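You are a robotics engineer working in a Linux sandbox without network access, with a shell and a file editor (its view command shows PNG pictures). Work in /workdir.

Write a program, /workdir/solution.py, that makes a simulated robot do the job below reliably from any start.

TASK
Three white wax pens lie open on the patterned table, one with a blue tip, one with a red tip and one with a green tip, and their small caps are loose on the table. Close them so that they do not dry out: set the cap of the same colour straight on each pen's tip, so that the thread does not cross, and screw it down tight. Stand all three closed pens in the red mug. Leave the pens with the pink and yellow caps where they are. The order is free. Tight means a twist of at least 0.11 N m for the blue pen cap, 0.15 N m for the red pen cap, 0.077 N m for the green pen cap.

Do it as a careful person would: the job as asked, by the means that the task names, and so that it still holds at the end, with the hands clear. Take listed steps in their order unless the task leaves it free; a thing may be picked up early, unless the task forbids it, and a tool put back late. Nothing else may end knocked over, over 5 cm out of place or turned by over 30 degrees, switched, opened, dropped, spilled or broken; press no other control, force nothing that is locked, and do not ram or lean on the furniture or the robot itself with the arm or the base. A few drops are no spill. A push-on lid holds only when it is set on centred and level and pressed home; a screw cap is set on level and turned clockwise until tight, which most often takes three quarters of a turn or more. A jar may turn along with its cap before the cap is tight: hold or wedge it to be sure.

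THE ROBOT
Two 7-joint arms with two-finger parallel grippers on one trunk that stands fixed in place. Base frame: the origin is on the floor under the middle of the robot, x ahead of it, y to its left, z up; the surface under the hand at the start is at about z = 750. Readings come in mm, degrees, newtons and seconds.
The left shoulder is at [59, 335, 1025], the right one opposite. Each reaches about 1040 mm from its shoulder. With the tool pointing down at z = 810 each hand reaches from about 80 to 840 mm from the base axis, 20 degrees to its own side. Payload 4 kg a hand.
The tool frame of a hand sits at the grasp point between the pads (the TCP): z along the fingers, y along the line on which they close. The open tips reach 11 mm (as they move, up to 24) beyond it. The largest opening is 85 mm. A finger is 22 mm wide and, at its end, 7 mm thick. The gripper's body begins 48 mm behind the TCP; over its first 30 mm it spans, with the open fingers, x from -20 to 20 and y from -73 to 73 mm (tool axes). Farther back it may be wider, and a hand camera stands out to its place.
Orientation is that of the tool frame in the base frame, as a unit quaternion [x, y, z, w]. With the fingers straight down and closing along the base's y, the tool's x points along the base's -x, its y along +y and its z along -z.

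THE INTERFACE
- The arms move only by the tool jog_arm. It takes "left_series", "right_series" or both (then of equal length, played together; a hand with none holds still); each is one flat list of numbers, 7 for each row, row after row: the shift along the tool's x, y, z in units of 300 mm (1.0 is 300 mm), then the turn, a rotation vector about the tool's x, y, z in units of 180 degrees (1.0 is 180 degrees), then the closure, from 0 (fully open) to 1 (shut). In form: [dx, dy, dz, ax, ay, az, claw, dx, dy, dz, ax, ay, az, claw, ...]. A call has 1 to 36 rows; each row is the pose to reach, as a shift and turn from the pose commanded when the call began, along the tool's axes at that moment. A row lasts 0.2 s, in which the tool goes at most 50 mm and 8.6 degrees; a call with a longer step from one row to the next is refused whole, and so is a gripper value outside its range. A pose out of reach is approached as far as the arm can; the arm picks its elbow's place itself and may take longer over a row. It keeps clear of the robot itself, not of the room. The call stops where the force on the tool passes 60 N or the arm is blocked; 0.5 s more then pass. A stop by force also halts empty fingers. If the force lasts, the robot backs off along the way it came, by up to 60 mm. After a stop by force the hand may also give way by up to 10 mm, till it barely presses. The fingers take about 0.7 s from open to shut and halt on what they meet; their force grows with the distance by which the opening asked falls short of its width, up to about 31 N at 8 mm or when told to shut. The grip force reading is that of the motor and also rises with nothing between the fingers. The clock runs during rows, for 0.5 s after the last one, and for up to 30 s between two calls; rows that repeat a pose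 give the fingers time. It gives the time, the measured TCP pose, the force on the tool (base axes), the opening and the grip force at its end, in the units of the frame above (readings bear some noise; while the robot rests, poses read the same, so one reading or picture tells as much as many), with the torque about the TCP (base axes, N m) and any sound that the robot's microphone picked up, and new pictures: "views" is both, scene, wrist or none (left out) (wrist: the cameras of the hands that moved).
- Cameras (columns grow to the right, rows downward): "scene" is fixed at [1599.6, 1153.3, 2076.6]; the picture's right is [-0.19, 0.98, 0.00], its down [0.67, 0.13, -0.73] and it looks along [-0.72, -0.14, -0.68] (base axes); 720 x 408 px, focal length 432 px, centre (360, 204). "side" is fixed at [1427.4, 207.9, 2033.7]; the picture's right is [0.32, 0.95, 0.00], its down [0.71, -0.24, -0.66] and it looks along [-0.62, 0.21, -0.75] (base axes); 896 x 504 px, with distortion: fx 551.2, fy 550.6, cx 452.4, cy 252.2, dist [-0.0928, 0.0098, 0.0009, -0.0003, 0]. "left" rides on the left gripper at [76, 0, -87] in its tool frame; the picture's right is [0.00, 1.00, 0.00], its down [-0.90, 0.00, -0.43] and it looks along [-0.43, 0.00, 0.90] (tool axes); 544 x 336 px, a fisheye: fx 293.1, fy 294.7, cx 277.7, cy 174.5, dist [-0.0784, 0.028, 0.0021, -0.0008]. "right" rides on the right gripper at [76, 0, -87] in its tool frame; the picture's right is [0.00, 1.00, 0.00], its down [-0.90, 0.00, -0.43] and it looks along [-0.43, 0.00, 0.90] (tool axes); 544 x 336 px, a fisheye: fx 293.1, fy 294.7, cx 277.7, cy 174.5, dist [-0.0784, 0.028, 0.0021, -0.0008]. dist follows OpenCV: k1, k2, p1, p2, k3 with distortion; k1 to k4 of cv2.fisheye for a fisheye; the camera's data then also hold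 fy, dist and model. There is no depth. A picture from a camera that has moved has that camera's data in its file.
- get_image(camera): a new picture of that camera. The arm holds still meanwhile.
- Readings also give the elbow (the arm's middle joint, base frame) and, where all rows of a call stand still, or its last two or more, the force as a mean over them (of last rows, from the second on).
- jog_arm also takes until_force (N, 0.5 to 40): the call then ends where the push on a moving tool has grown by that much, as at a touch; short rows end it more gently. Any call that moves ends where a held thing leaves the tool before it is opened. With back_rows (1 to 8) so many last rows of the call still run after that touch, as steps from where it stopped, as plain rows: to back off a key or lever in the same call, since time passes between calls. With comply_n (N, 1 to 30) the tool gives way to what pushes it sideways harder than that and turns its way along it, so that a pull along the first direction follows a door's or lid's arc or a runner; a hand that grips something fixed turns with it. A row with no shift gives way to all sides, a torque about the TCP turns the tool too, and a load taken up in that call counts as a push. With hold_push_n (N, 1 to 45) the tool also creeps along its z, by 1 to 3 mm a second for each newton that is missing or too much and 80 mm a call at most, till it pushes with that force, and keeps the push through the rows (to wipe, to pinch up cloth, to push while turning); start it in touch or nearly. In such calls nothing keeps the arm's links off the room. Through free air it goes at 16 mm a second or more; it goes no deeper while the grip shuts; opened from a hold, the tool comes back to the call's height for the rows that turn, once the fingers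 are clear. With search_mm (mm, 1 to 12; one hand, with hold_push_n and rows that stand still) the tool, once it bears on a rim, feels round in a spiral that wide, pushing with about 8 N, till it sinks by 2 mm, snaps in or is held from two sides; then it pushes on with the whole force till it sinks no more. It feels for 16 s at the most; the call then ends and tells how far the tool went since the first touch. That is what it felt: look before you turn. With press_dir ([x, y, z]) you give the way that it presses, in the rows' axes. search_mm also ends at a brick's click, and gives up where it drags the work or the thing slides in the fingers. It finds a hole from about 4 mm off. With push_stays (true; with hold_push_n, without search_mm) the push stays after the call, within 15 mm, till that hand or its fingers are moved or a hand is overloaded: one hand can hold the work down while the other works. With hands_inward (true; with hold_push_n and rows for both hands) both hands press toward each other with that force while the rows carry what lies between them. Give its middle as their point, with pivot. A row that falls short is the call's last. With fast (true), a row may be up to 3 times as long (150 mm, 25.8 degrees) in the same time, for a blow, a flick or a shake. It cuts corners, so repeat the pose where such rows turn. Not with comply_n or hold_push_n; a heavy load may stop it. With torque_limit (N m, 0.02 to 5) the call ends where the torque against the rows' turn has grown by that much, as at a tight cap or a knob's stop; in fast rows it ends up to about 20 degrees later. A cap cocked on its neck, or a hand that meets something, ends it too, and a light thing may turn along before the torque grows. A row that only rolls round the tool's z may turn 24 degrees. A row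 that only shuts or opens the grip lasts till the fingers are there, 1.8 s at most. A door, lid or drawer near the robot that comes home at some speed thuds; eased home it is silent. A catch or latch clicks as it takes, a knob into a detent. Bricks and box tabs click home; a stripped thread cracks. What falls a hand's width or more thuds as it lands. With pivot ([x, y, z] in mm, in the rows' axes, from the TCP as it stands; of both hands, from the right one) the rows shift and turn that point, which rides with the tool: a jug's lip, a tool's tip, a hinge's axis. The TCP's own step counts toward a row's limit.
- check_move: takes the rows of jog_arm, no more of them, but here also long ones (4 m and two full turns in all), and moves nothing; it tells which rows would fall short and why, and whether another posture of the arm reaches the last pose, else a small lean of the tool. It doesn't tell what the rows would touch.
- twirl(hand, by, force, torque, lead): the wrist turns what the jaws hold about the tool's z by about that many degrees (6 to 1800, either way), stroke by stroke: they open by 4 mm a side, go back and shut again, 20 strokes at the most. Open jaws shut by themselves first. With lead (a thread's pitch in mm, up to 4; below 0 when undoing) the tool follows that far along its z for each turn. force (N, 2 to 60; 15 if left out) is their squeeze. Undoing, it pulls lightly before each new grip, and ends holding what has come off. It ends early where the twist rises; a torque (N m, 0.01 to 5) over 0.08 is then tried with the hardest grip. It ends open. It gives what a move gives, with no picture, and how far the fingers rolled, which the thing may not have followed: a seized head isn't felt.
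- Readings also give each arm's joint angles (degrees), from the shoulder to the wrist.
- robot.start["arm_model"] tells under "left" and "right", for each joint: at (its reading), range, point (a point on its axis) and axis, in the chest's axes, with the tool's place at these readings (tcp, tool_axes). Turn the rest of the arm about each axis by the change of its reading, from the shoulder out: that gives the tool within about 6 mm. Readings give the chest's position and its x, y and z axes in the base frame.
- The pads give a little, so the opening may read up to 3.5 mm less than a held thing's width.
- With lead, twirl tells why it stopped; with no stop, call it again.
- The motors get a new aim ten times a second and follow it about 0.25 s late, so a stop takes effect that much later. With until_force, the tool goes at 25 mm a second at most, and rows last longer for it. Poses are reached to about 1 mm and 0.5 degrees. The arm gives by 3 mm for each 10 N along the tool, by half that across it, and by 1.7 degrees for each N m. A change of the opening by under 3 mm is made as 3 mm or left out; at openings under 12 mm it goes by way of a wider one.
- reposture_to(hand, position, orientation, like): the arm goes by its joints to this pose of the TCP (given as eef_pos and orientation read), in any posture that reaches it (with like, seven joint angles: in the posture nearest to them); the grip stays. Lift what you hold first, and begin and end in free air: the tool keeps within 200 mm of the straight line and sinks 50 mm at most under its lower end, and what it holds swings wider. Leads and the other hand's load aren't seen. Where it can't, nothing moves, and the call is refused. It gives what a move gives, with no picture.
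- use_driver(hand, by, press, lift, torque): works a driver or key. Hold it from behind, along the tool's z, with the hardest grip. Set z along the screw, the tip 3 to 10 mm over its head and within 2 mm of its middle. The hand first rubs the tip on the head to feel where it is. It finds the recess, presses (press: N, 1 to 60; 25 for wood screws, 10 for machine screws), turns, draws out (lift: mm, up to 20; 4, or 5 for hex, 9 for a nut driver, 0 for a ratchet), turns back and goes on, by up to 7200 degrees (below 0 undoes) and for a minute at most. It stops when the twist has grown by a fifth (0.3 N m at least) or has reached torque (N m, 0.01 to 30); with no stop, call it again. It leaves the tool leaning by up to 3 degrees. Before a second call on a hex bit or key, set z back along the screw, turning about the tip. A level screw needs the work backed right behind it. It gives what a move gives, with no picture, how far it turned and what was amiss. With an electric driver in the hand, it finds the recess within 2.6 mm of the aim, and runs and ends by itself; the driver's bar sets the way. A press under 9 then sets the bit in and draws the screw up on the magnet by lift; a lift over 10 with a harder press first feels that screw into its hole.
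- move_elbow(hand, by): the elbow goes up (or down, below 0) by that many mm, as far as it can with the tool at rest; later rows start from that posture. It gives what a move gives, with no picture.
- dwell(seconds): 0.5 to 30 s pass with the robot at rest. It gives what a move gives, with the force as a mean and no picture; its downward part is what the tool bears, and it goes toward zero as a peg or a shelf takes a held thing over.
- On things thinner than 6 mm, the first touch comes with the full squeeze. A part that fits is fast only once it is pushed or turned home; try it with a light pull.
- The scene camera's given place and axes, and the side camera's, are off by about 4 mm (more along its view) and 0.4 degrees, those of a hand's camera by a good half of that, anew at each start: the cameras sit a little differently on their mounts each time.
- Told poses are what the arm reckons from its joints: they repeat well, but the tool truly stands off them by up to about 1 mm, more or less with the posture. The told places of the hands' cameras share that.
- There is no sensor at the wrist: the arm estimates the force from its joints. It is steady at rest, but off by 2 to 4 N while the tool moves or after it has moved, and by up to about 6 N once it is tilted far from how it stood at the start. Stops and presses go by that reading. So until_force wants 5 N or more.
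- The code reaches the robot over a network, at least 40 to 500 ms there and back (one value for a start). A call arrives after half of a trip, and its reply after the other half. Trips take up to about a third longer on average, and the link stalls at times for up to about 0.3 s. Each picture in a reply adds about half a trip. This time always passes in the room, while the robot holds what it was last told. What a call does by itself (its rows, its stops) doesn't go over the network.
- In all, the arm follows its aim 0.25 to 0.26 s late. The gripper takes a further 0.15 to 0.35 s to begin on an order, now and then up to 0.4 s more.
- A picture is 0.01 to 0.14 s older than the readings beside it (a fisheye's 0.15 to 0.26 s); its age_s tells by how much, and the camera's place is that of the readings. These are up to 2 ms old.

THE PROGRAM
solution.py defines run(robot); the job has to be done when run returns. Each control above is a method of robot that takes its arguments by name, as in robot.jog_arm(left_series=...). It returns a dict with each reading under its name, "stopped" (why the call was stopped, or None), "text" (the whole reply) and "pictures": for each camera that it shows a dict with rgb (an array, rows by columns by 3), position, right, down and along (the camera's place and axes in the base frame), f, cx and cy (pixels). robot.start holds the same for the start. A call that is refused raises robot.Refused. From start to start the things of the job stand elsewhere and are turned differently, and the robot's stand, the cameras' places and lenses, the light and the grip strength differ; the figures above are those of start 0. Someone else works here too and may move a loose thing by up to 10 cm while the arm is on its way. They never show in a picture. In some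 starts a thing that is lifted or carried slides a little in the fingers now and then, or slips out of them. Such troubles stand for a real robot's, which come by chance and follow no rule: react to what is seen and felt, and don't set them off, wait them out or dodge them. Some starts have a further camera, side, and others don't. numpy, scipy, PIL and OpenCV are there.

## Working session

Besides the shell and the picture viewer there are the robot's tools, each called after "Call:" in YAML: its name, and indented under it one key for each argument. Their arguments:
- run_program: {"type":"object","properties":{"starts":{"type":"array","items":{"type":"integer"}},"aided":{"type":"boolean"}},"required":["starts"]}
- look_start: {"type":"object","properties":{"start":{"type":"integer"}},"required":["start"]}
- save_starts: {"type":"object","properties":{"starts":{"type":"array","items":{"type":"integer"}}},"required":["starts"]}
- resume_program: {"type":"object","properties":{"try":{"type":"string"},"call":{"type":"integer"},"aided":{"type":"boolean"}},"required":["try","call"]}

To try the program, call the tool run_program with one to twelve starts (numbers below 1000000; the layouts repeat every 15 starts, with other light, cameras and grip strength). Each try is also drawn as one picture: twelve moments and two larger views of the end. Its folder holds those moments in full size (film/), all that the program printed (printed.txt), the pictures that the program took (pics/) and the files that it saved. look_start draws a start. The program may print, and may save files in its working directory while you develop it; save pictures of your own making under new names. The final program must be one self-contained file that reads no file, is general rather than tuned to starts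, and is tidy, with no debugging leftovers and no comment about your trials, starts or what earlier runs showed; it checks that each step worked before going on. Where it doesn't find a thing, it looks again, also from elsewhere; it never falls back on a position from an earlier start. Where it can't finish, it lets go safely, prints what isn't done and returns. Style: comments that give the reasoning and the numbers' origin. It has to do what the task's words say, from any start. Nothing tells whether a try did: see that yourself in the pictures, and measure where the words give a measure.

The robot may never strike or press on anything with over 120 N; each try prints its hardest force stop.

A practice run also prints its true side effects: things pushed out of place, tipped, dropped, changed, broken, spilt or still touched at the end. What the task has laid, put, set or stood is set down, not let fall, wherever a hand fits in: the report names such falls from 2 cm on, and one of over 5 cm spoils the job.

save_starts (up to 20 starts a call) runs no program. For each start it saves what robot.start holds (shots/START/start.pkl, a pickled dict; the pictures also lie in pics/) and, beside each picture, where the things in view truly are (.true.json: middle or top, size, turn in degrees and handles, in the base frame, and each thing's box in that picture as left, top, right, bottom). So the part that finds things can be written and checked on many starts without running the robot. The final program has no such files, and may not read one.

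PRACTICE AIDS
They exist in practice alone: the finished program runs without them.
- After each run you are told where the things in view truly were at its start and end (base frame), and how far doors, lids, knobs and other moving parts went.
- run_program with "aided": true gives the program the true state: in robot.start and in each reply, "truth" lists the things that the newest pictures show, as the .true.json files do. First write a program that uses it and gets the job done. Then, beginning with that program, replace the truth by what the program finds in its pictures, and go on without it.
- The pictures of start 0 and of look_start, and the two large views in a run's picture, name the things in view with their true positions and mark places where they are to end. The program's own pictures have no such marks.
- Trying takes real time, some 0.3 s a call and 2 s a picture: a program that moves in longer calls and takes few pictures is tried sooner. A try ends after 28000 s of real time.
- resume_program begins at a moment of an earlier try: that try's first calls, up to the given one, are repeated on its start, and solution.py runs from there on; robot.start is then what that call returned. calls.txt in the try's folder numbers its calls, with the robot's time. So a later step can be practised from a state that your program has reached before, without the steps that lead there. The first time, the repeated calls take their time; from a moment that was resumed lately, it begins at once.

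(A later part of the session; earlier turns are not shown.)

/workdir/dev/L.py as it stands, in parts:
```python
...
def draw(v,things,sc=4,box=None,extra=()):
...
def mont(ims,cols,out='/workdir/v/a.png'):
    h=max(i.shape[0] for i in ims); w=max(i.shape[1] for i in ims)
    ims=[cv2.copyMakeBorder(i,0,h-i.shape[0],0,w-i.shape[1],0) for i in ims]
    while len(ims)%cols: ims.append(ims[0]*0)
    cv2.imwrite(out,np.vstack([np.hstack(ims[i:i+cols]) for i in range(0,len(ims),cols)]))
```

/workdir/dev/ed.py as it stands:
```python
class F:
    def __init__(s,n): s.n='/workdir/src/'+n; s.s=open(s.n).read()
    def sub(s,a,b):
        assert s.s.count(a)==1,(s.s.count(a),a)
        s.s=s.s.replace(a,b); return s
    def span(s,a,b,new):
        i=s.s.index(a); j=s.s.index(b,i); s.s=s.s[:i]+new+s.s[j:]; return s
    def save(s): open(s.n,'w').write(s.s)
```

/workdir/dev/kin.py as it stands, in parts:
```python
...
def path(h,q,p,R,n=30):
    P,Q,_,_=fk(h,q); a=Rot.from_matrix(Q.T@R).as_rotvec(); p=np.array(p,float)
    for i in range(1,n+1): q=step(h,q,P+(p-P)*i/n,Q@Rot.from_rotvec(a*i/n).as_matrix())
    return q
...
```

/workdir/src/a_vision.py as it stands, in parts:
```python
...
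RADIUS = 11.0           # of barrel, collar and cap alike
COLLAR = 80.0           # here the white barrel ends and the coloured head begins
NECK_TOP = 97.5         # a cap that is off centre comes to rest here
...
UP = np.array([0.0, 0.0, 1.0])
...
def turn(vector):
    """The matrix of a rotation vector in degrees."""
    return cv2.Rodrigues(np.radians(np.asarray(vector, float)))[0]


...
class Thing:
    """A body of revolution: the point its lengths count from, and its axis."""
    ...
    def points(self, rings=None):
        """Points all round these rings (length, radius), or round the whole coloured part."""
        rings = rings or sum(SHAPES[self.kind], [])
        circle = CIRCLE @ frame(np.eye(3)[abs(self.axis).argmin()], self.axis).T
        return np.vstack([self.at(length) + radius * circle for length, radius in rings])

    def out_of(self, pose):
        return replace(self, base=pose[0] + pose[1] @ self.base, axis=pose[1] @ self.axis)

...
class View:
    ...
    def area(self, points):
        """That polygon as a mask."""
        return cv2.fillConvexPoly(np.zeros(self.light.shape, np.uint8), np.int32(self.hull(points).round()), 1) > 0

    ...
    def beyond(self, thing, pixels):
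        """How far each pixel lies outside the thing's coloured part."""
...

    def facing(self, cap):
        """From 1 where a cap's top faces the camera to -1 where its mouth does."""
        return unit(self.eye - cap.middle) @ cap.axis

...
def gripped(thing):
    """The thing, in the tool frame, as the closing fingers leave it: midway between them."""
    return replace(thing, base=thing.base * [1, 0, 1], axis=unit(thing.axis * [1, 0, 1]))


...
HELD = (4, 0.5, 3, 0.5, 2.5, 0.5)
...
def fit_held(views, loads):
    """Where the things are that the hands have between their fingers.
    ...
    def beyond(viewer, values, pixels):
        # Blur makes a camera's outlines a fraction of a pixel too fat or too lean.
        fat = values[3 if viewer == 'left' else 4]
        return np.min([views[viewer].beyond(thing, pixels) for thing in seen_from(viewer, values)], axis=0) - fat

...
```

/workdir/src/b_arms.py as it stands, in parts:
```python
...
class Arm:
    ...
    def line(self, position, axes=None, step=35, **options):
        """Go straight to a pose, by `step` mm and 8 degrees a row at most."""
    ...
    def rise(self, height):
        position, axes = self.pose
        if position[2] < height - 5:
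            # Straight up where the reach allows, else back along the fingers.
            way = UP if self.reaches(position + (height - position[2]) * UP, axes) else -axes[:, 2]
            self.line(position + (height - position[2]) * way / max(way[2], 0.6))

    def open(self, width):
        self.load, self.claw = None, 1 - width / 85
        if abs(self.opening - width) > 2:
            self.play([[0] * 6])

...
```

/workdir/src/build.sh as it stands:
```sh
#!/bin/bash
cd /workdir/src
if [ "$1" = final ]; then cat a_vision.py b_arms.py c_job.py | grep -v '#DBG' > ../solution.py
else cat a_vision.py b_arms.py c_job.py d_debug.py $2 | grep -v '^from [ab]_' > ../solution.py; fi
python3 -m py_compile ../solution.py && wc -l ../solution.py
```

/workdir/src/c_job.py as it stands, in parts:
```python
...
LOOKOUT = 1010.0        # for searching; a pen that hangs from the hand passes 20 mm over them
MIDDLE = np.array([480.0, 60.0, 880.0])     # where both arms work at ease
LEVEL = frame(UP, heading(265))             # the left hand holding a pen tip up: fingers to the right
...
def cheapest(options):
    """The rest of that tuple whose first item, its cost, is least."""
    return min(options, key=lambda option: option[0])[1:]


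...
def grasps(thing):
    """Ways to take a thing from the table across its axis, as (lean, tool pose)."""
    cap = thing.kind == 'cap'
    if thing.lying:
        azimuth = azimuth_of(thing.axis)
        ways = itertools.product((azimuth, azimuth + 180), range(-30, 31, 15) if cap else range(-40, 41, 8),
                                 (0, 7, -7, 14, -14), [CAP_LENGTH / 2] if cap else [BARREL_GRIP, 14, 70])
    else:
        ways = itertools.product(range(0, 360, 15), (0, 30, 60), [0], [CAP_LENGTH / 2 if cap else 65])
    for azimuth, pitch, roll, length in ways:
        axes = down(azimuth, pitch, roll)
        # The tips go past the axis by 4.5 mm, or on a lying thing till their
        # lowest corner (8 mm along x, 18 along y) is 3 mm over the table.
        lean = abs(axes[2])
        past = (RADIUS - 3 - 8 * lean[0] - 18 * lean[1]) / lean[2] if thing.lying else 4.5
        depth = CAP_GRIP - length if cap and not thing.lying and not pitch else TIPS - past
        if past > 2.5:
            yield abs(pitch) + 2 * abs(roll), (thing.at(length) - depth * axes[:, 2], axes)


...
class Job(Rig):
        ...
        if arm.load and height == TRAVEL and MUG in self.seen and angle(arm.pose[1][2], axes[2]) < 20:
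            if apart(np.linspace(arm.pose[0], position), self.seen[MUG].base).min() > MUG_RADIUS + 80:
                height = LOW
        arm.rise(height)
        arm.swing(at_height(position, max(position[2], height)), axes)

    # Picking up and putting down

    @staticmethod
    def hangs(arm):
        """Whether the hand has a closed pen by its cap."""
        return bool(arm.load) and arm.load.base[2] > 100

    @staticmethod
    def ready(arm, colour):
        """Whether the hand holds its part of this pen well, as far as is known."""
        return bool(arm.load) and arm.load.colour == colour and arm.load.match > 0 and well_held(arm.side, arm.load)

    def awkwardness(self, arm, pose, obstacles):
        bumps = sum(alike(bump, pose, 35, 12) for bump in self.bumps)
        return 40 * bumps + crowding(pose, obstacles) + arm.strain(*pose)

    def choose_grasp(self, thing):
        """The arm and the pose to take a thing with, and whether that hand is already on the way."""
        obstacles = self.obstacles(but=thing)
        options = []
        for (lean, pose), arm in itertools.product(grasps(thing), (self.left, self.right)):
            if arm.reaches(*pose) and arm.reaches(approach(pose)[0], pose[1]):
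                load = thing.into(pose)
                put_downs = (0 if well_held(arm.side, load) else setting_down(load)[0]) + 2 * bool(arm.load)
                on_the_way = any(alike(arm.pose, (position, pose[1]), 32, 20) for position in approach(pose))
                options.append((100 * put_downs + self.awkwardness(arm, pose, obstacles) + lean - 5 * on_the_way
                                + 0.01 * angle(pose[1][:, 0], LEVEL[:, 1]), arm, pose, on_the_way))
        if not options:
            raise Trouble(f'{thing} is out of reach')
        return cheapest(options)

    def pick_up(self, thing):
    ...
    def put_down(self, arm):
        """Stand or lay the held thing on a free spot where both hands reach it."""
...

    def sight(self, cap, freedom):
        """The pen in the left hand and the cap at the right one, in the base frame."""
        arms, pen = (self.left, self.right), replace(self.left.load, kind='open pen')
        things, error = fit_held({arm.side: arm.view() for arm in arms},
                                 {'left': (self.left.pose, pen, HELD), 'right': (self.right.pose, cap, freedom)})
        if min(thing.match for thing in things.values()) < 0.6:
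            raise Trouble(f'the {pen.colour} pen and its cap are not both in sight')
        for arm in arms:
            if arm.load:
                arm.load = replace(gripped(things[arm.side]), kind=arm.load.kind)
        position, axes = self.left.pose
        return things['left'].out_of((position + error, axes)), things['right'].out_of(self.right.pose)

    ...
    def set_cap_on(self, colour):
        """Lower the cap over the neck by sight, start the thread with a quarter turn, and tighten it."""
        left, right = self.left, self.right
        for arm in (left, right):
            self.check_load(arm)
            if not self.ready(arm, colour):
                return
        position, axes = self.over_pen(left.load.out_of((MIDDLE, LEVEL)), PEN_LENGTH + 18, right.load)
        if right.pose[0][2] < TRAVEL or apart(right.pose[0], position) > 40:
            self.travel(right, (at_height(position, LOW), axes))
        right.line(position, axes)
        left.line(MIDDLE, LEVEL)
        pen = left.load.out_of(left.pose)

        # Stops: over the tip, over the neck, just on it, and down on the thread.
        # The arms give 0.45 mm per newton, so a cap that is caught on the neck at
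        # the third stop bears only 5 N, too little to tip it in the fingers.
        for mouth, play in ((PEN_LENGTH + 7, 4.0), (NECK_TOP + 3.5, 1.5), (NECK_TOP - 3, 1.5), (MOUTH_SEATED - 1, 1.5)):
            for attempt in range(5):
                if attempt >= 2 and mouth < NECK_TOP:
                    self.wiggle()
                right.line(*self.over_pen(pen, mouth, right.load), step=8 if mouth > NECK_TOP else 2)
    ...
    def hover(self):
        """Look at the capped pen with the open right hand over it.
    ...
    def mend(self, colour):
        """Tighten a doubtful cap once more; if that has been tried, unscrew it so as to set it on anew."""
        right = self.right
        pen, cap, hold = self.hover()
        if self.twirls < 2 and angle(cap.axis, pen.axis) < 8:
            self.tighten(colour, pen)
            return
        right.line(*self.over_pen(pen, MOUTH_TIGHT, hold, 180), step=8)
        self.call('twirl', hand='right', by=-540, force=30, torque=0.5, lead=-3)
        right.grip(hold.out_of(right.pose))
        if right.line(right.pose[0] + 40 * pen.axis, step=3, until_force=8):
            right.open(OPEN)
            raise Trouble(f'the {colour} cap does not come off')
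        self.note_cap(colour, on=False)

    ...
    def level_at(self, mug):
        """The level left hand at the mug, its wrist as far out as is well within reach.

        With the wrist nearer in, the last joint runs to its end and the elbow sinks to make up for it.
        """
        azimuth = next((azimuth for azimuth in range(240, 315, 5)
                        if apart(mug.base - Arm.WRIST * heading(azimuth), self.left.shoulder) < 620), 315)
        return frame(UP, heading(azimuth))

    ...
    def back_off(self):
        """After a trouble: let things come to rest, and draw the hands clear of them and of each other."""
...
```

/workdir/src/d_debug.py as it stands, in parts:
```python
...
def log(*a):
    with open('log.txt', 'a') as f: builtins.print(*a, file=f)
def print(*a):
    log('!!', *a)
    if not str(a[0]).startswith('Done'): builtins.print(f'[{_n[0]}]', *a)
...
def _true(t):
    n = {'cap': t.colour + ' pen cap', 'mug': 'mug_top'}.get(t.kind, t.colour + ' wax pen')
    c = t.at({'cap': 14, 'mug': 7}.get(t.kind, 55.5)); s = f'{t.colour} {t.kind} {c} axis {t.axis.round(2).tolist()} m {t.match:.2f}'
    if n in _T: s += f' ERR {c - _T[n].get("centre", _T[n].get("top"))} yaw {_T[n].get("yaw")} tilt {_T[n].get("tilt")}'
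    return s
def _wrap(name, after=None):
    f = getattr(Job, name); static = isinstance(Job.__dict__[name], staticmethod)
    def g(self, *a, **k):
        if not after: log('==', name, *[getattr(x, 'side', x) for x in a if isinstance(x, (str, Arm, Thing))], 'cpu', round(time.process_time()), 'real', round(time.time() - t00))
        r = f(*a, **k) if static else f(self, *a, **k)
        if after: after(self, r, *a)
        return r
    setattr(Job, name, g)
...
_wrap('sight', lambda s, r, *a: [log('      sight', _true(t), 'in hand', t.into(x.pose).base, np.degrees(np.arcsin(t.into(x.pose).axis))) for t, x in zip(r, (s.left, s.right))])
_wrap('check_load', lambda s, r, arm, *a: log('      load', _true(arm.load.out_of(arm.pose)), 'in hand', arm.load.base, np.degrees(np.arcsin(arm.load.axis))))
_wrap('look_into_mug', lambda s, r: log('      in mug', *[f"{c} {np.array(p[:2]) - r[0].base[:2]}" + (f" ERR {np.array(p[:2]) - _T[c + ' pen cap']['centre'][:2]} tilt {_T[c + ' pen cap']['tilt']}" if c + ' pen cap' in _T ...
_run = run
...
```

```bash
cd /workdir && cat > /tmp/e.py <<'E'
import sys; sys.path.insert(0,'/workdir/dev')
from ed import F
f=F('a_vision.py')
f.sub('''    def facing(self, cap):''','''    def clutter(self, pen):
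        """How many pixels of a pen's colour show beside its head, from things further off."""
        near = self.area(pen.points([(COLLAR, 17), (NECK_TOP + 8, 17)])) & (self.tints[pen.colour] > 0.5)
        near &= ~self.area(pen.points([(0, RADIUS), (COLLAR, RADIUS)]))
        return np.sum(self.beyond(pen, np.argwhere(near)[:, ::-1]) > 4)

    def facing(self, cap):''')
f.save()
f=F('c_job.py')
f.sub("range(240, 315, 5)","range(245, 315, 5)").sub("self.left.shoulder) < 620","self.left.shoulder) < 655")
f.sub('''        if past > 2.5:
            yield abs(pitch) + 2 * abs(roll), (''','''        from_behind = not cap and axes[:, 0] @ thing.axis < -0.5      # the barrel then hides much of the head
        if past > 2.5:
            yield abs(pitch) + 2 * abs(roll) + 8 * from_behind, (''')
f.sub('''as (lean, tool pose)."""''','''as (cost in degrees of lean, tool pose)."""''')
f.span('''    @staticmethod
    def check_load''','''    def sight''','''    @staticmethod
    def load_in(view, arm):
        """How the thing sits in the fingers now: it may have slid."""
        thing = fit_held({arm.side: view}, {arm.side: (arm.pose, arm.load, HELD)})[0][arm.side]
        return gripped(thing) if thing.match > 0.7 else replace(arm.load, match=0.0)

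    def centre_pen(self):
        """Bring the pen to the middle, with the left hand turned so that nothing of its colour is behind it."""
        left, options = self.left, []
        for swivel in (0, -13, -25, 13):
            left.line(MIDDLE, turn(swivel * UP) @ LEVEL)
            view = left.view()
            load = self.load_in(view, left)
            options.append((view.clutter(load.out_of(left.pose)), left.pose, load))
            log('   clutter', swivel, options[-1][0])  #DBG
            if options[-1][0] < 20:
                break
        else:
            left.line(*cheapest(options)[0])
        left.load = cheapest(options)[1]

''')
f.sub('''        for arm in (left, right):
            self.check_load(arm)
            if not self.ready(arm, colour):
                return
''','''        right.load = self.load_in(right.view(), right)
        if not self.ready(right, colour):
            return
''')
f.sub('''        left.line(MIDDLE, LEVEL)
        pen = left.load.out_of(left.pose)
''','''        self.centre_pen()
        if not self.ready(left, colour):
            return
        pen = left.load.out_of(left.pose)
''')
f.sub('''        right = self.right
        pen, cap, hold = self.hover()
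''','''        right = self.right
        self.centre_pen()
        pen, cap, hold = self.hover()
''')
f.save()
f=F('d_debug.py')
f.span("_wrap('check_load'","_wrap('look_into_mug'","""_wrap('load_in', lambda s, r, v, arm: log('      load', _true(r.out_of(arm.pose)), 'in hand', r.base, np.degrees(np.arcsin(r.axis))))
""")
f.save()
E
python3 /tmp/e.py; src/build.sh; cd dev; cat > x8.py <<'E'
from L import *
# clutter on first left pictures of each set_cap_on
import re
for run in sorted(glob.glob('/workdir/runs/0[12][08]_start*')):
    if not os.path.exists(run+'/log.txt'): continue
    t=open(run+'/log.txt').read(); out=[]
    for m in re.finditer(r'== set_cap_on (\w+).*\n  \[(\d+)\] picture left',t):
        v=load(f'{run}/p{int(m[2]):03d}.pkl'); l=Thing(**v.d['loads']['left'])
        th=gripped(fit_held({'left':v},{'left':(v.pose,l,HELD)})[0]['left'])
        out.append(f'{m[1][0]}{m[2]}:{v.clutter(th.out_of(v.pose))}')
    print(run[-12:],*out)
E
python3 x8.py
```

```text
1408 ../solution.py
s/018_start1 b29:0 g100:167 r171:390
/018_start11 b28:0 g110:54 r182:604
/018_start14 b27:0 g98:4 g118:10
s/018_start2 b27:0 g99:0 r170:445
s/018_start4 b30:0 g101:12 r173:900
s/018_start9 b32:0 g103:0
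/020_start11 b95:175 g200:14 r274:677
s/020_start3 b99:213 g202:50 r273:699
s/020_start5 b79:1 b186:29 g275:0 r347:59
s/020_start7 b87:4 g158:0 r229:324 r267:288 r311:293 r348:221 r397:6 r429:360 r478:218
```

```bash
cd /workdir/dev; sed -i 's/r.== set_cap_on (\\w+).\*\\n  \\\[(\\d+)\\\] picture left./r"== set_cap_on (\\w+)(?:.*\\n){6,9}?  \\[(\\d+)\\] picture left"/' x8.py; grep finditer x8.py; python3 x8.py
```

```text
    for m in re.finditer(r"== set_cap_on (\w+)(?:.*\n){6,9}?  \[(\d+)\] picture left",t):
s/018_start1 b35:0 g106:0 r177:40
/018_start11 g116:0 r188:408
/018_start14 b33:0
s/018_start2 g105:0 r176:0
s/018_start4 b36:0 r179:212
s/018_start9 b38:0 g109:0
/020_start11 b101:0 g206:0 r280:471
s/020_start3 b105:0 g208:0 r279:785
s/020_start5 b192:23 g281:0 r353:0
s/020_start7 b93:0 g164:0 r235:291 r272:265 r316:294 r353:232 r403:369 r434:223 r483:225
```

```bash
cd /workdir/dev; cat > x9.py <<'E'
from L import *
ims=[]
for f in sys.argv[1:]:
    v=load(f'/workdir/runs/{f}.pkl'); l=Thing(**v.d['loads']['left'])
    th=gripped(fit_held({'left':v},{'left':(v.pose,l,HELD)})[0]['left']).out_of(v.pose)
    ims.append(draw(v,[th],1.3))
mont(ims,2)
E
python3 x9.py 018_start11/p188 020_start3/p279 020_start5/p192 018_start1/p177
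```

```text
(no output)
```

View /workdir/v/a.png

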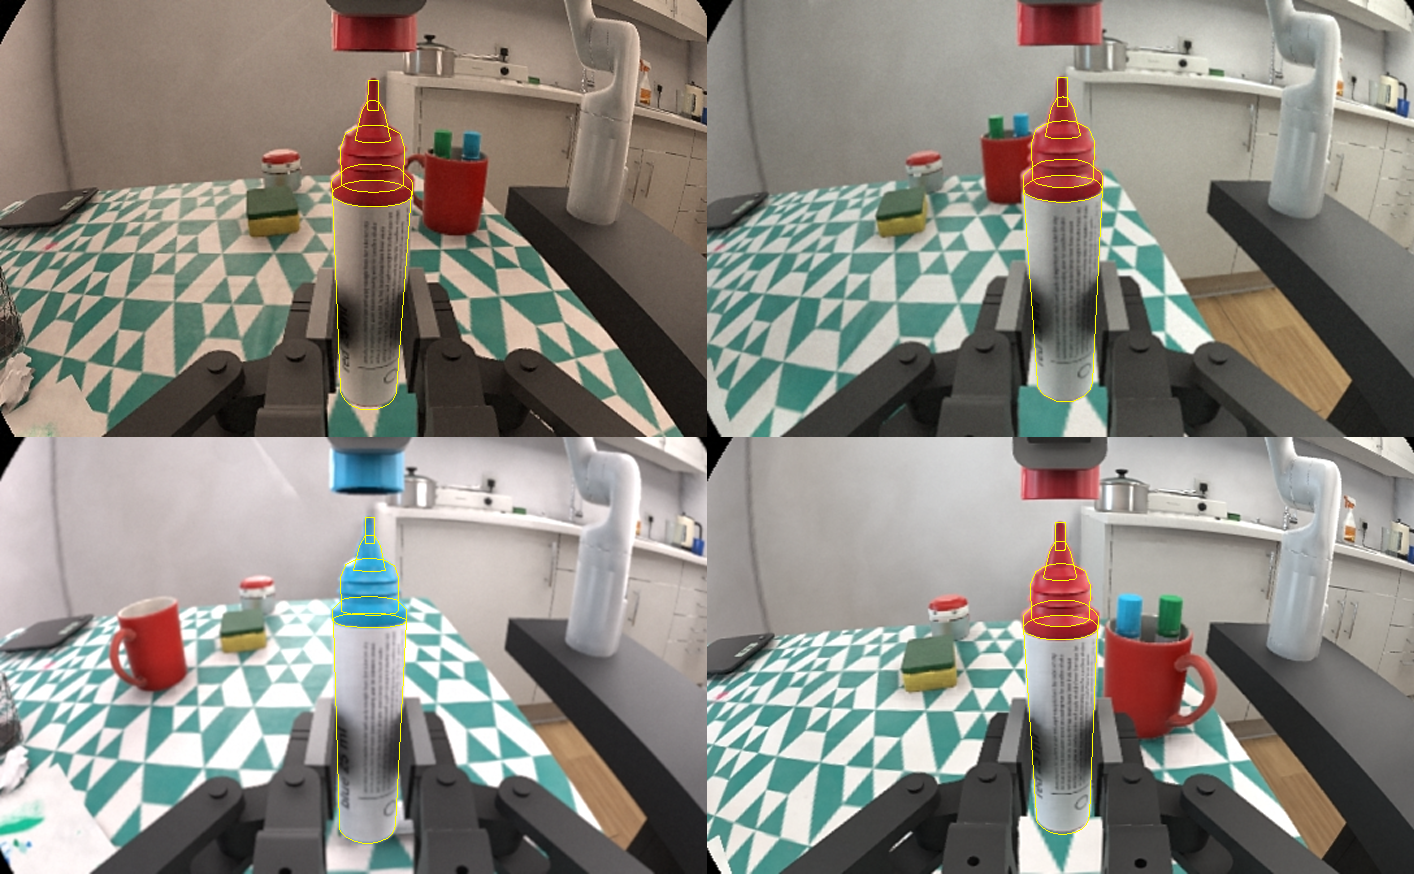

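```bash
cd /workdir && sed -i 's/if options\[-1\]\[0\] < 20:/if options[-1][0] < 50:     # the grain alone gives up to half of that/' src/c_job.py && cat > dev/t7.py <<'E'

# ---- practice: rarely needed paths
_step0, _stand0, _did = Job.step, Job.stand_in_mug, set()
def _step(self, colour):
    if self.stage[colour] == 'tight' and colour not in _did and colour != 'green':
        _did.add(colour)
        if colour == 'blue': self.stage[colour], self.twirls = 'capped', 2; self.back_off()
        else: self.right.rise(LOOKOUT); self.put_down(self.left)
        return
    _step0(self, colour)
def _stand(self, mug, caps):
    if self.right.load.colour == 'green' and 'green' not in _did:
        _did.add('green'); self.put_down(self.right); return
    _stand0(self, mug, caps)
Job.step, Job.stand_in_mug = _step, _stand
E
src/build.sh debug /workdir/dev/t7.py
```

```text
1423 ../solution.py
```

Call:
run_program:
  starts: [7,8,13,6]
  aided: true

```text
start 7: the program ran to its end; ended at 851 s after 343 calls; force stops 0; side effects: none; picture: runs/021_start7/film.png
truly, at the start (base frame, mm): blue wax pen middle [799.0, 13.0, 761.0], turned 110.0 degrees; mug top [476.0, -366.0, 757.0], turned -65.0 degrees; drying block middle [102.0, 1991.0, 823.0], turned -77.0 degrees; red wax pen middle [485.0, 180.0, 761.0], turned -90.0 degrees; green wax pen middle [485.0, -20.0, 761.0], turned -90.0 degrees; mug middle [484.0, -382.0, 797.0], turned -65.0 degrees; red pen cap middle [460.0, 80.0, 764.0], turned -90.0 degrees; sponge middle [670.0, -370.0, 766.0]; dial middle [670.0, -500.0, 798.0], turned to 0.0 degrees (shut 0.0, open 355.0); kitchen timer middle [670.0, -500.0, 767.0], turned -90.0 degrees; green pen cap middle [460.0, -120.0,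 764.0], turned -90.0 degrees; blue pen cap middle [665.0, -140.0, 764.0], turned -90.0 degrees; plain candle middle [779.0, 108.0, 761.0], turned 101.0 degrees; stained paper towel middle [778.0, 37.0, 750.0], its own corners [[896.0, 25.0, 750.0], [738.0, 148.0, 750.0], [661.0, 49.0, 750.0], [819.0, -74.0, 750.0]], 100% lying open; pink wax pen middle [710.0, 450.0, 761.0], turned 84.0 degrees; pink pen cap middle [755.0, 446.0, 761.0], turned 84.0 degrees
truly, at the end (base frame, mm): blue wax pen middle [492.0, -378.0, 812.0], turned 7.0 degrees; mug top [476.0, -366.0, 757.0], turned -65.0 degrees; drying block middle [102.0, 1991.0, 823.0], turned -77.0 degrees; red wax pen middle [479.0, -344.0, 812.0], turned -91.0 degrees; green wax pen middle [455.0, -369.0, 812.0], turned 150.0 degrees; green pen cap middle [455.0, -369.0, 858.0], turned -133.0 degrees; red pen cap middle [479.0, -344.0, 857.0], turned -15.0 degrees; blue pen cap middle [492.0, -378.0, 857.0], turned 55.0 degrees; mug middle [484.0, -382.0, 797.0], turned -65.0 degrees; sponge middle [670.0, -370.0, 766.0]; dial middle [670.0, -500.0, 798.0], turned to 0.0 degrees (shut 0.0, open 355.0); kitchen timer middle [670.0, -500.0, 767.0], turned -90.0 degrees; pink wax pen middle [710.0, 450.0, 761.0], turned 84.0 degrees
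truly, parts that move: dial turns from 0 (shut) to 355 (open) degrees: 0 at the start, 0 to 0 on the way, 0 at the end

start 8: the program ran to its end; ended at 729 s after 336 calls; force stops 0; side effects: none; picture: runs/021_start8/film.png
truly, at the start (base frame, mm): blue wax pen middle [799.0, 13.0, 761.0], turned 110.0 degrees; mug top [533.0, -347.0, 757.0], turned 71.0 degrees; drying block middle [12.0, 2020.0, 823.0], turned -110.0 degrees; red wax pen middle [485.0, 180.0, 761.0], turned -90.0 degrees; green wax pen middle [485.0, -20.0, 761.0], turned -90.0 degrees; red pen cap middle [460.0, 80.0, 764.0], turned -90.0 degrees; mug middle [539.0, -330.0, 797.0], turned 71.0 degrees; green pen cap middle [460.0, -120.0, 764.0], turned -90.0 degrees; plain candle middle [779.0, 108.0, 761.0], turned 101.0 degrees; sponge middle [670.0, -370.0, 766.0]; stained paper towel middle [778.0, 37.0, 750.0], its own corners [[896.0, 25.0, 750.0], [738.0, 148.0, 750.0], [661.0, 49.0, 750.0], [819.0, -74.0, 750.0]], 100% lying open; blue pen cap middle [665.0, -140.0, 764.0], turned -90.0 degrees; dial middle [670.0, -500.0, 798.0], turned to 0.0 degrees (shut 0.0, open 355.0); pink wax pen middle [710.0, 450.0, 761.0], turned 84.0 degrees; kitchen timer middle [670.0, -500.0, 767.0], turned -90.0 degrees; gold palette middle [881.0, 195.0, 756.0], turned -90.0 degrees
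truly, at the end (base frame, mm): blue wax pen middle [513.0, -352.0, 812.0], turned 19.0 degrees; drying block middle [12.0, 2020.0, 823.0], turned -110.0 degrees; red wax pen middle [532.0, -326.0, 812.0], turned -76.0 degrees; green wax pen middle [551.0, -356.0, 812.0], turned 155.0 degrees; blue pen cap middle [513.0, -352.0, 858.0], turned 67.0 degrees; red pen cap middle [532.0, -326.0, 858.0], turned 2.0 degrees; green pen cap middle [551.0, -356.0, 858.0], turned -128.0 degrees; mug middle [539.0, -330.0, 797.0], turned 71.0 degrees; sponge middle [670.0, -370.0, 766.0]; dial middle [670.0, -500.0, 798.0], turned to 0.0 degrees (shut 0.0, open 355.0); kitchen timer middle [670.0, -500.0, 767.0], turned -90.0 degrees; pink wax pen middle [710.0, 450.0, 761.0], turned 84.0 degrees
truly, parts that move: dial turns from 0 (shut) to 355 (open) degrees: 0 at the start, 0 to 0 on the way, 0 at the end

start 13: the program ran to its end; ended at 781 s after 354 calls; force stops 0; side effects: none; picture: runs/021_start13/film.png
truly, at the start (base frame, mm): blue wax pen middle [799.0, 14.0, 761.0], turned 110.0 degrees; mug top [468.0, -259.0, 757.0], turned 139.0 degrees; drying block middle [-86.0, 2006.0, 823.0], turned 6.0 degrees; red wax pen middle [485.0, 180.0, 761.0], turned -90.0 degrees; green wax pen middle [485.0, -20.0, 761.0], turned -90.0 degrees; mug middle [454.0, -247.0, 797.0], turned 139.0 degrees; green pen cap middle [460.0, -120.0, 764.0], turned -90.0 degrees; red pen cap middle [460.0, 80.0, 764.0], turned -90.0 degrees; blue pen cap middle [665.0, -140.0, 764.0], turned -90.0 degrees; sponge middle [670.0, -370.0, 766.0]; plain candle middle [779.0, 109.0, 761.0], turned 101.0 degrees; dial middle [670.0, -500.0, 798.0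], turned to 0.0 degrees (shut 0.0, open 355.0); kitchen timer middle [670.0, -500.0, 767.0], turned -90.0 degrees; stained paper towel middle [778.0, 37.0, 750.0], its own corners [[895.0, 25.0, 750.0], [738.0, 148.0, 750.0], [661.0, 49.0, 750.0], [819.0, -74.0, 750.0]], 100% lying open; pink wax pen middle [710.0, 451.0, 761.0], turned 84.0 degrees; pink pen cap middle [754.0, 446.0, 761.0], turned 84.0 degrees
truly, at the end (base frame, mm): blue wax pen middle [448.0, -258.0, 812.0], turned -10.0 degrees; mug top [468.0, -259.0, 757.0], turned 139.0 degrees; drying block middle [-86.0, 2006.0, 823.0], turned 6.0 degrees; red wax pen middle [471.0, -237.0, 812.0], turned -90.0 degrees; green wax pen middle [486.0, -267.0, 812.0], turned 140.0 degrees; blue pen cap middle [448.0, -258.0, 857.0], turned 83.0 degrees; green pen cap middle [486.0, -267.0, 858.0], turned -113.0 degrees; red pen cap middle [471.0, -237.0, 857.0], turned -13.0 degrees; mug middle [454.0, -247.0, 797.0], turned 139.0 degrees; sponge middle [670.0, -370.0, 766.0]; dial middle [670.0, -500.0, 798.0], turned to 0.0 degrees (shut 0.0, open 355.0); kitchen timer middle [670.0, -500.0, 767.0], turned -90.0 degrees; pink wax pen middle [710.0, 451.0, 761.0], turned 84.0 degrees
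truly, parts that move: dial turns from 0 (shut) to 355 (open) degrees: 0 at the start, 0 to 0 on the way, 0 at the end

start 6: the program ran to its end; ended at 729 s after 341 calls; force stops 0; side effects: none; picture: runs/021_start6/film.png
truly, at the start (base frame, mm): blue wax pen middle [799.0, 63.0, 761.0], turned 110.0 degrees; mug top [594.0, -183.0, 757.0], turned -162.0 degrees; drying block middle [-58.0, 2046.0, 823.0], turned -36.0 degrees; red wax pen middle [485.0, 230.0, 761.0], turned -90.0 degrees; green wax pen middle [485.0, 30.0, 761.0], turned -90.0 degrees; mug middle [577.0, -189.0, 797.0], turned -162.0 degrees; green pen cap middle [460.0, -70.0, 764.0], turned -90.0 degrees; red pen cap middle [460.0, 130.0, 764.0], turned -90.0 degrees; blue pen cap middle [665.0, -90.0, 764.0], turned -90.0 degrees; sponge middle [670.0, -320.0, 766.0]; pink wax pen middle [710.0, 500.0, 761.0], turned 84.0 degrees; plain candle middle [779.0, 158.0, 761.0], turned 101.0 degrees; pink pen cap middle [755.0, 496.0, 761.0], turned 84.0 degrees; dial middle [670.0, -450.0, 798.0], turned to 0.0 degrees (shut 0.0, open 355.0); cotton bud middle [821.0, 430.0, 752.0], turned 82.0 degrees; yellow wax pen middle [745.0, 558.0, 761.0], turned 97.0 degrees
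truly, at the end (base frame, mm): blue wax pen middle [575.0, -188.0, 812.0], turned 14.0 degrees; mug top [594.0, -183.0, 757.0], turned -162.0 degrees; drying block middle [-58.0, 2046.0, 823.0], turned -36.0 degrees; red wax pen middle [595.0, -161.0, 812.0], turned -80.0 degrees; green wax pen middle [612.0, -192.0, 812.0], turned 36.0 degrees; blue pen cap middle [575.0, -188.0, 857.0], turned -178.0 degrees; green pen cap middle [612.0, -192.0, 858.0], turned 112.0 degrees; red pen cap middle [595.0, -161.0, 857.0], turned -5.0 degrees; mug middle [577.0, -189.0, 797.0], turned -162.0 degrees; dial middle [670.0, -450.0, 798.0], turned to 0.0 degrees (shut 0.0, open 355.0); sponge middle [670.0, -320.0, 766.0]; kitchen timer middle [670.0, -450.0, 767.0], turned -90.0 degrees; pink wax pen middle [710.0, 500.0, 761.0], turned 84.0 degrees
truly, parts that move: dial turns from 0 (shut) to 355 (open) degrees: 0 at the start, 0 to 0 on the way, 0 at the end
```

```bash
cd /workdir; cat > dev/s.sh <<'E'
#!/bin/bash
# short digest of runs
for r in "$@"; do echo "$r: leant $(grep -c leant $r/log.txt) elbow $(grep -c move_elbow $r/log.txt) reach $(grep -c 'out of reach' $r/log.txt) | clutter $(grep clutter $r/log.txt | awk '{printf "%s:%s ",$2,$3}')| stops $(grep -c '  mouth' $r/log.txt) | closed $(grep 'closed high' $r/log.txt | awk '{printf "%s/%s ",$3,$5}')"; done
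E
chmod +x dev/s.sh; dev/s.sh runs/021_*; grep twirl runs/021_start13/log.txt | cut -c1-30,95-420; awk '/== mend/,/== set_cap_on/' runs/021_start13/log.txt | cut -c1-150; grep '==' runs/021_start13/log.txt | awk '{printf "%s %s %s; ",$2,$3,$4}'
```

```text
runs/021_start13: leant 0 elbow 0 reach 0 | clutter 0:0 0:0 0:0 0:0 0:249 -13:318 -25:0 | stops 16 | closed -0.85/0.7 -0.76/2.5 0.41/0.3 -0.40/0.5 
runs/021_start6: leant 0 elbow 0 reach 0 | clutter 0:0 0:0 0:0 0:0 0:0 | stops 16 | closed -0.12/1.0 -0.19/1.3 0.70/0.7 -0.02/0.5 
runs/021_start7: leant 0 elbow 0 reach 0 | clutter 0:0 0:0 0:0 0:0 0:247 -13:38 | stops 16 | closed 0.00/1.0 -0.37/0.4 -0.70/2.5 0.12/1.3 
runs/021_start8: leant 0 elbow 0 reach 0 | clutter 0:0 0:0 0:0 0:0 0:591 -13:0 | stops 16 | closed 0.19/1.3 -0.13/1.1 -0.50/0.4 0.61/1.4 
  [63] 154.1 twirl r [477.9  4 75 -42] fingers rolled: 72.0 strokes: 3 stopped: the twist at the wrist rose to the torque asked for
  [78] 182.2 twirl r [479.4  4 81 164] fingers rolled: -230.0 strokes: 2 stopped: it has come off its thread and is still held
  [113] 250.8 twirl r [478.4    75 -39] fingers rolled: 72.0 strokes: 3 stopped: the twist at the wrist rose to the torque asked for
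  [184] 396.6 twirl r [479.3    71 -40] fingers rolled: 72.0 strokes: 3 stopped: the twist at the wrist rose to the torque asked for
  [308] 664.0 twirl r [470.8    73 -62] fingers rolled: 71.0 strokes: 3 stopped: the twist at the wrist rose to the torque asked for
== mend blue cpu 20 real 248
  [72] 166.2 jog_arm l [479.8  60.5 879.4] op 21.5 40.0 F [-2.   5.7  0.2] [-41  91 -61 100 -29  43 135]
  [73] picture left
      load blue closed pen [478.6  47.2 893.4] axis [-0.0, -0.0, 1.0] m 0.98 ERR [0.6 1.2 0.4] yaw 10.0 tilt 0 in hand [-41.5  -0.   13.1] [89.7  0.  
   clutter 0 0
  [74] 168.1 jog_arm r [478.7  47.3 992.2] op 21.5 40.0 F [-0.5 -0.5  0.6] [ 48  38  13  64  -8  80 -41]
  [75] picture left
  [76] picture right
      sight blue open pen [478.7  45.8 894.5] axis [0.0, 0.02, 1.0] m 1.00 ERR [ 0.7 -0.2  1.5] yaw 10.0 tilt 0 in hand [-40.4  -0.3  15.7] [89.2  0.1
      sight blue cap [478.6  46.1 938.4] axis [-0.01, 0.0, 1.0] m 0.99 ERR [0.6 0.1 0.4] yaw 88.0 tilt 0 in hand [ 0.4  1.1 67.8] [ -0.6  -0.1 -89.4]
  [77] 171.1 jog_arm r [479.1  46.7 958.1] op 21.5 40.0 F [-0.4  0.6  1.1] [ 49  39  13  68  -8  75 -42]
  [78] 182.2 twirl r [479.4  45.9 965.1] op 21.5 22.5 F [ 0.  -0.2 -1.2] [ 22  45 -42  65  29  81 164] fingers rolled: -230.0 strokes: 2 stopped: it h
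  [79] 183.5 jog_arm r [479.4  45.9 965. ] op 21.5 22.5 F [ 0.  -0.2 -1.1] [ 22  45 -42  65  29  81 164]
  [80] 187.4 jog_arm r [ 479.2   46.3 1005.3] op 21.5 22.5 F [-0.6  0.5 -1.3] [ 23  43 -43  60  28  87 166]
== put_down right cpu 20 real 283
  [81] 190.2 jog_arm l [479.5 330.  880.1] op 21.5 22.5 F [-1.6  5.1  0.8] [-61  86 -52  80 -18  83 127]
  [82] 192.1 reposture_to r [510.1  99.9 864.8] op 21.5 22.5 F [-0.4 -0.1  1.5] [ 32  55 -28  59  24  72 153]
  [83] 193.6 jog_arm r [509.9 100.1 807.7] op 21.5 22.5 F [-0.5  0.4  0.5] [ 32  58 -27  62  25  65 152]
  [84] 196.1 jog_arm r [510.4  99.8 784.4] op 21.5 22.5 F [-1.1 -0.3  3.8] [ 32  60 -27  63  26  62 151]
  [85] 197.8 jog_arm r [509.7  99.7 783. ] op 21.5 40.5 F [ 0.2 -0.9 -0.3] [ 32  60 -27  63  26  63 151]
  [86] 199.3 jog_arm r [509.4  99.8 838. ] op 21.5 40.5 F [ 0.6 -0.4  0.1] [ 32  56 -28  61  25  68 152]
== pick_up the blue cap cpu 21 real 299
  [87] 200.9 jog_arm r [509.7  99.8 837.6] op 21.5 40.5 F [-0.3 -0.3  0.4] [ 33  56 -25  61  22  68 139]
  [88] picture right
      see red cap [459.6  80.  764. ] axis [0.0, 0.0, 1.0] m 1.00 ERR [-0.4  0.   0. ] yaw -90.0 tilt 0
      see red open pen [484.9 180.5 761. ] axis [-1.0, -0.0, 0.0] m 0.99 ERR [-0.1  0.5  0. ] yaw -90.0 tilt 90
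      see blue cap [510.6  99.7 764. ] axis [0.0, 0.0, 1.0] m 0.98 ERR [-0.4 -0.3  0. ] yaw -56.0 tilt 0
      see green open pen [484.9 -21.  761. ] axis [-1.0, 0.03, 0.0] m 0.97 ERR [-0.1 -1.   0. ] yaw -90.0 tilt 90
      see green cap [ 459.8 -119.8  764. ] axis [0.0, 0.0, 1.0] m 0.93 ERR [-0.2  0.2  0. ] yaw -90.0 tilt 0
  [89] 204.3 jog_arm r [511.8  99.7 837.8] op 21.5 40.5 F [-0.6 -0.9 -0.7] [ 33  56 -25  60  22  68 139]
  [90] 207.6 jog_arm r [510.4  99.5 782.9] op 21.5 40.0 F [-1.2  0.2  1.3] [ 33  60 -24  63  23  62 138]
  [91] 209.3 jog_arm r [510.4  99.5 783. ] op 21.5 22.5 F [-1.2  0.2  1.3] [ 33  60 -24  63  23  62 138]
  [92] 211.0 jog_arm r [510.2  99.9 865.3] op 21.5 22.5 F [-0.5  0.3 -0.3] [ 33  54 -26  59  22  71 139]
== set_cap_on blue cpu 22 real 316
pick_up the blue; put_down right cpu; pick_up the blue; present_pen blue cpu; pick_up the blue; set_cap_on blue cpu; tighten blue the; back_off cpu 20; mend blue cpu; put_down right cpu; pick_up the blue; set_cap_on blue cpu; tighten blue the; carry_to_mug cpu 25; stand_in_mug the red; pick_up the green; present_pen green cpu; pick_up the green; set_cap_on green cpu; tighten green the; carry_to_mug cpu 36; put_down right cpu; pick_up the green; put_down right cpu; pick_up the green; present_pen green cpu; carry_to_mug cpu 41; stand_in_mug the red; pick_up the red; present_pen red cpu; pick_up the red; set_cap_on red cpu; tighten red the; put_down left cpu; pick_up the red; present_pen red cpu; carry_to_mug cpu 50; stand_in_mug the red; 
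```

```bash
cd /workdir && src/build.sh; cp -r src dev/src_021; df -h . | tail -1; du -sh runs
```

```text
1408 ../solution.py
/dev/vda        252G  4.6G   77G   6% /
2.8G	runs
```

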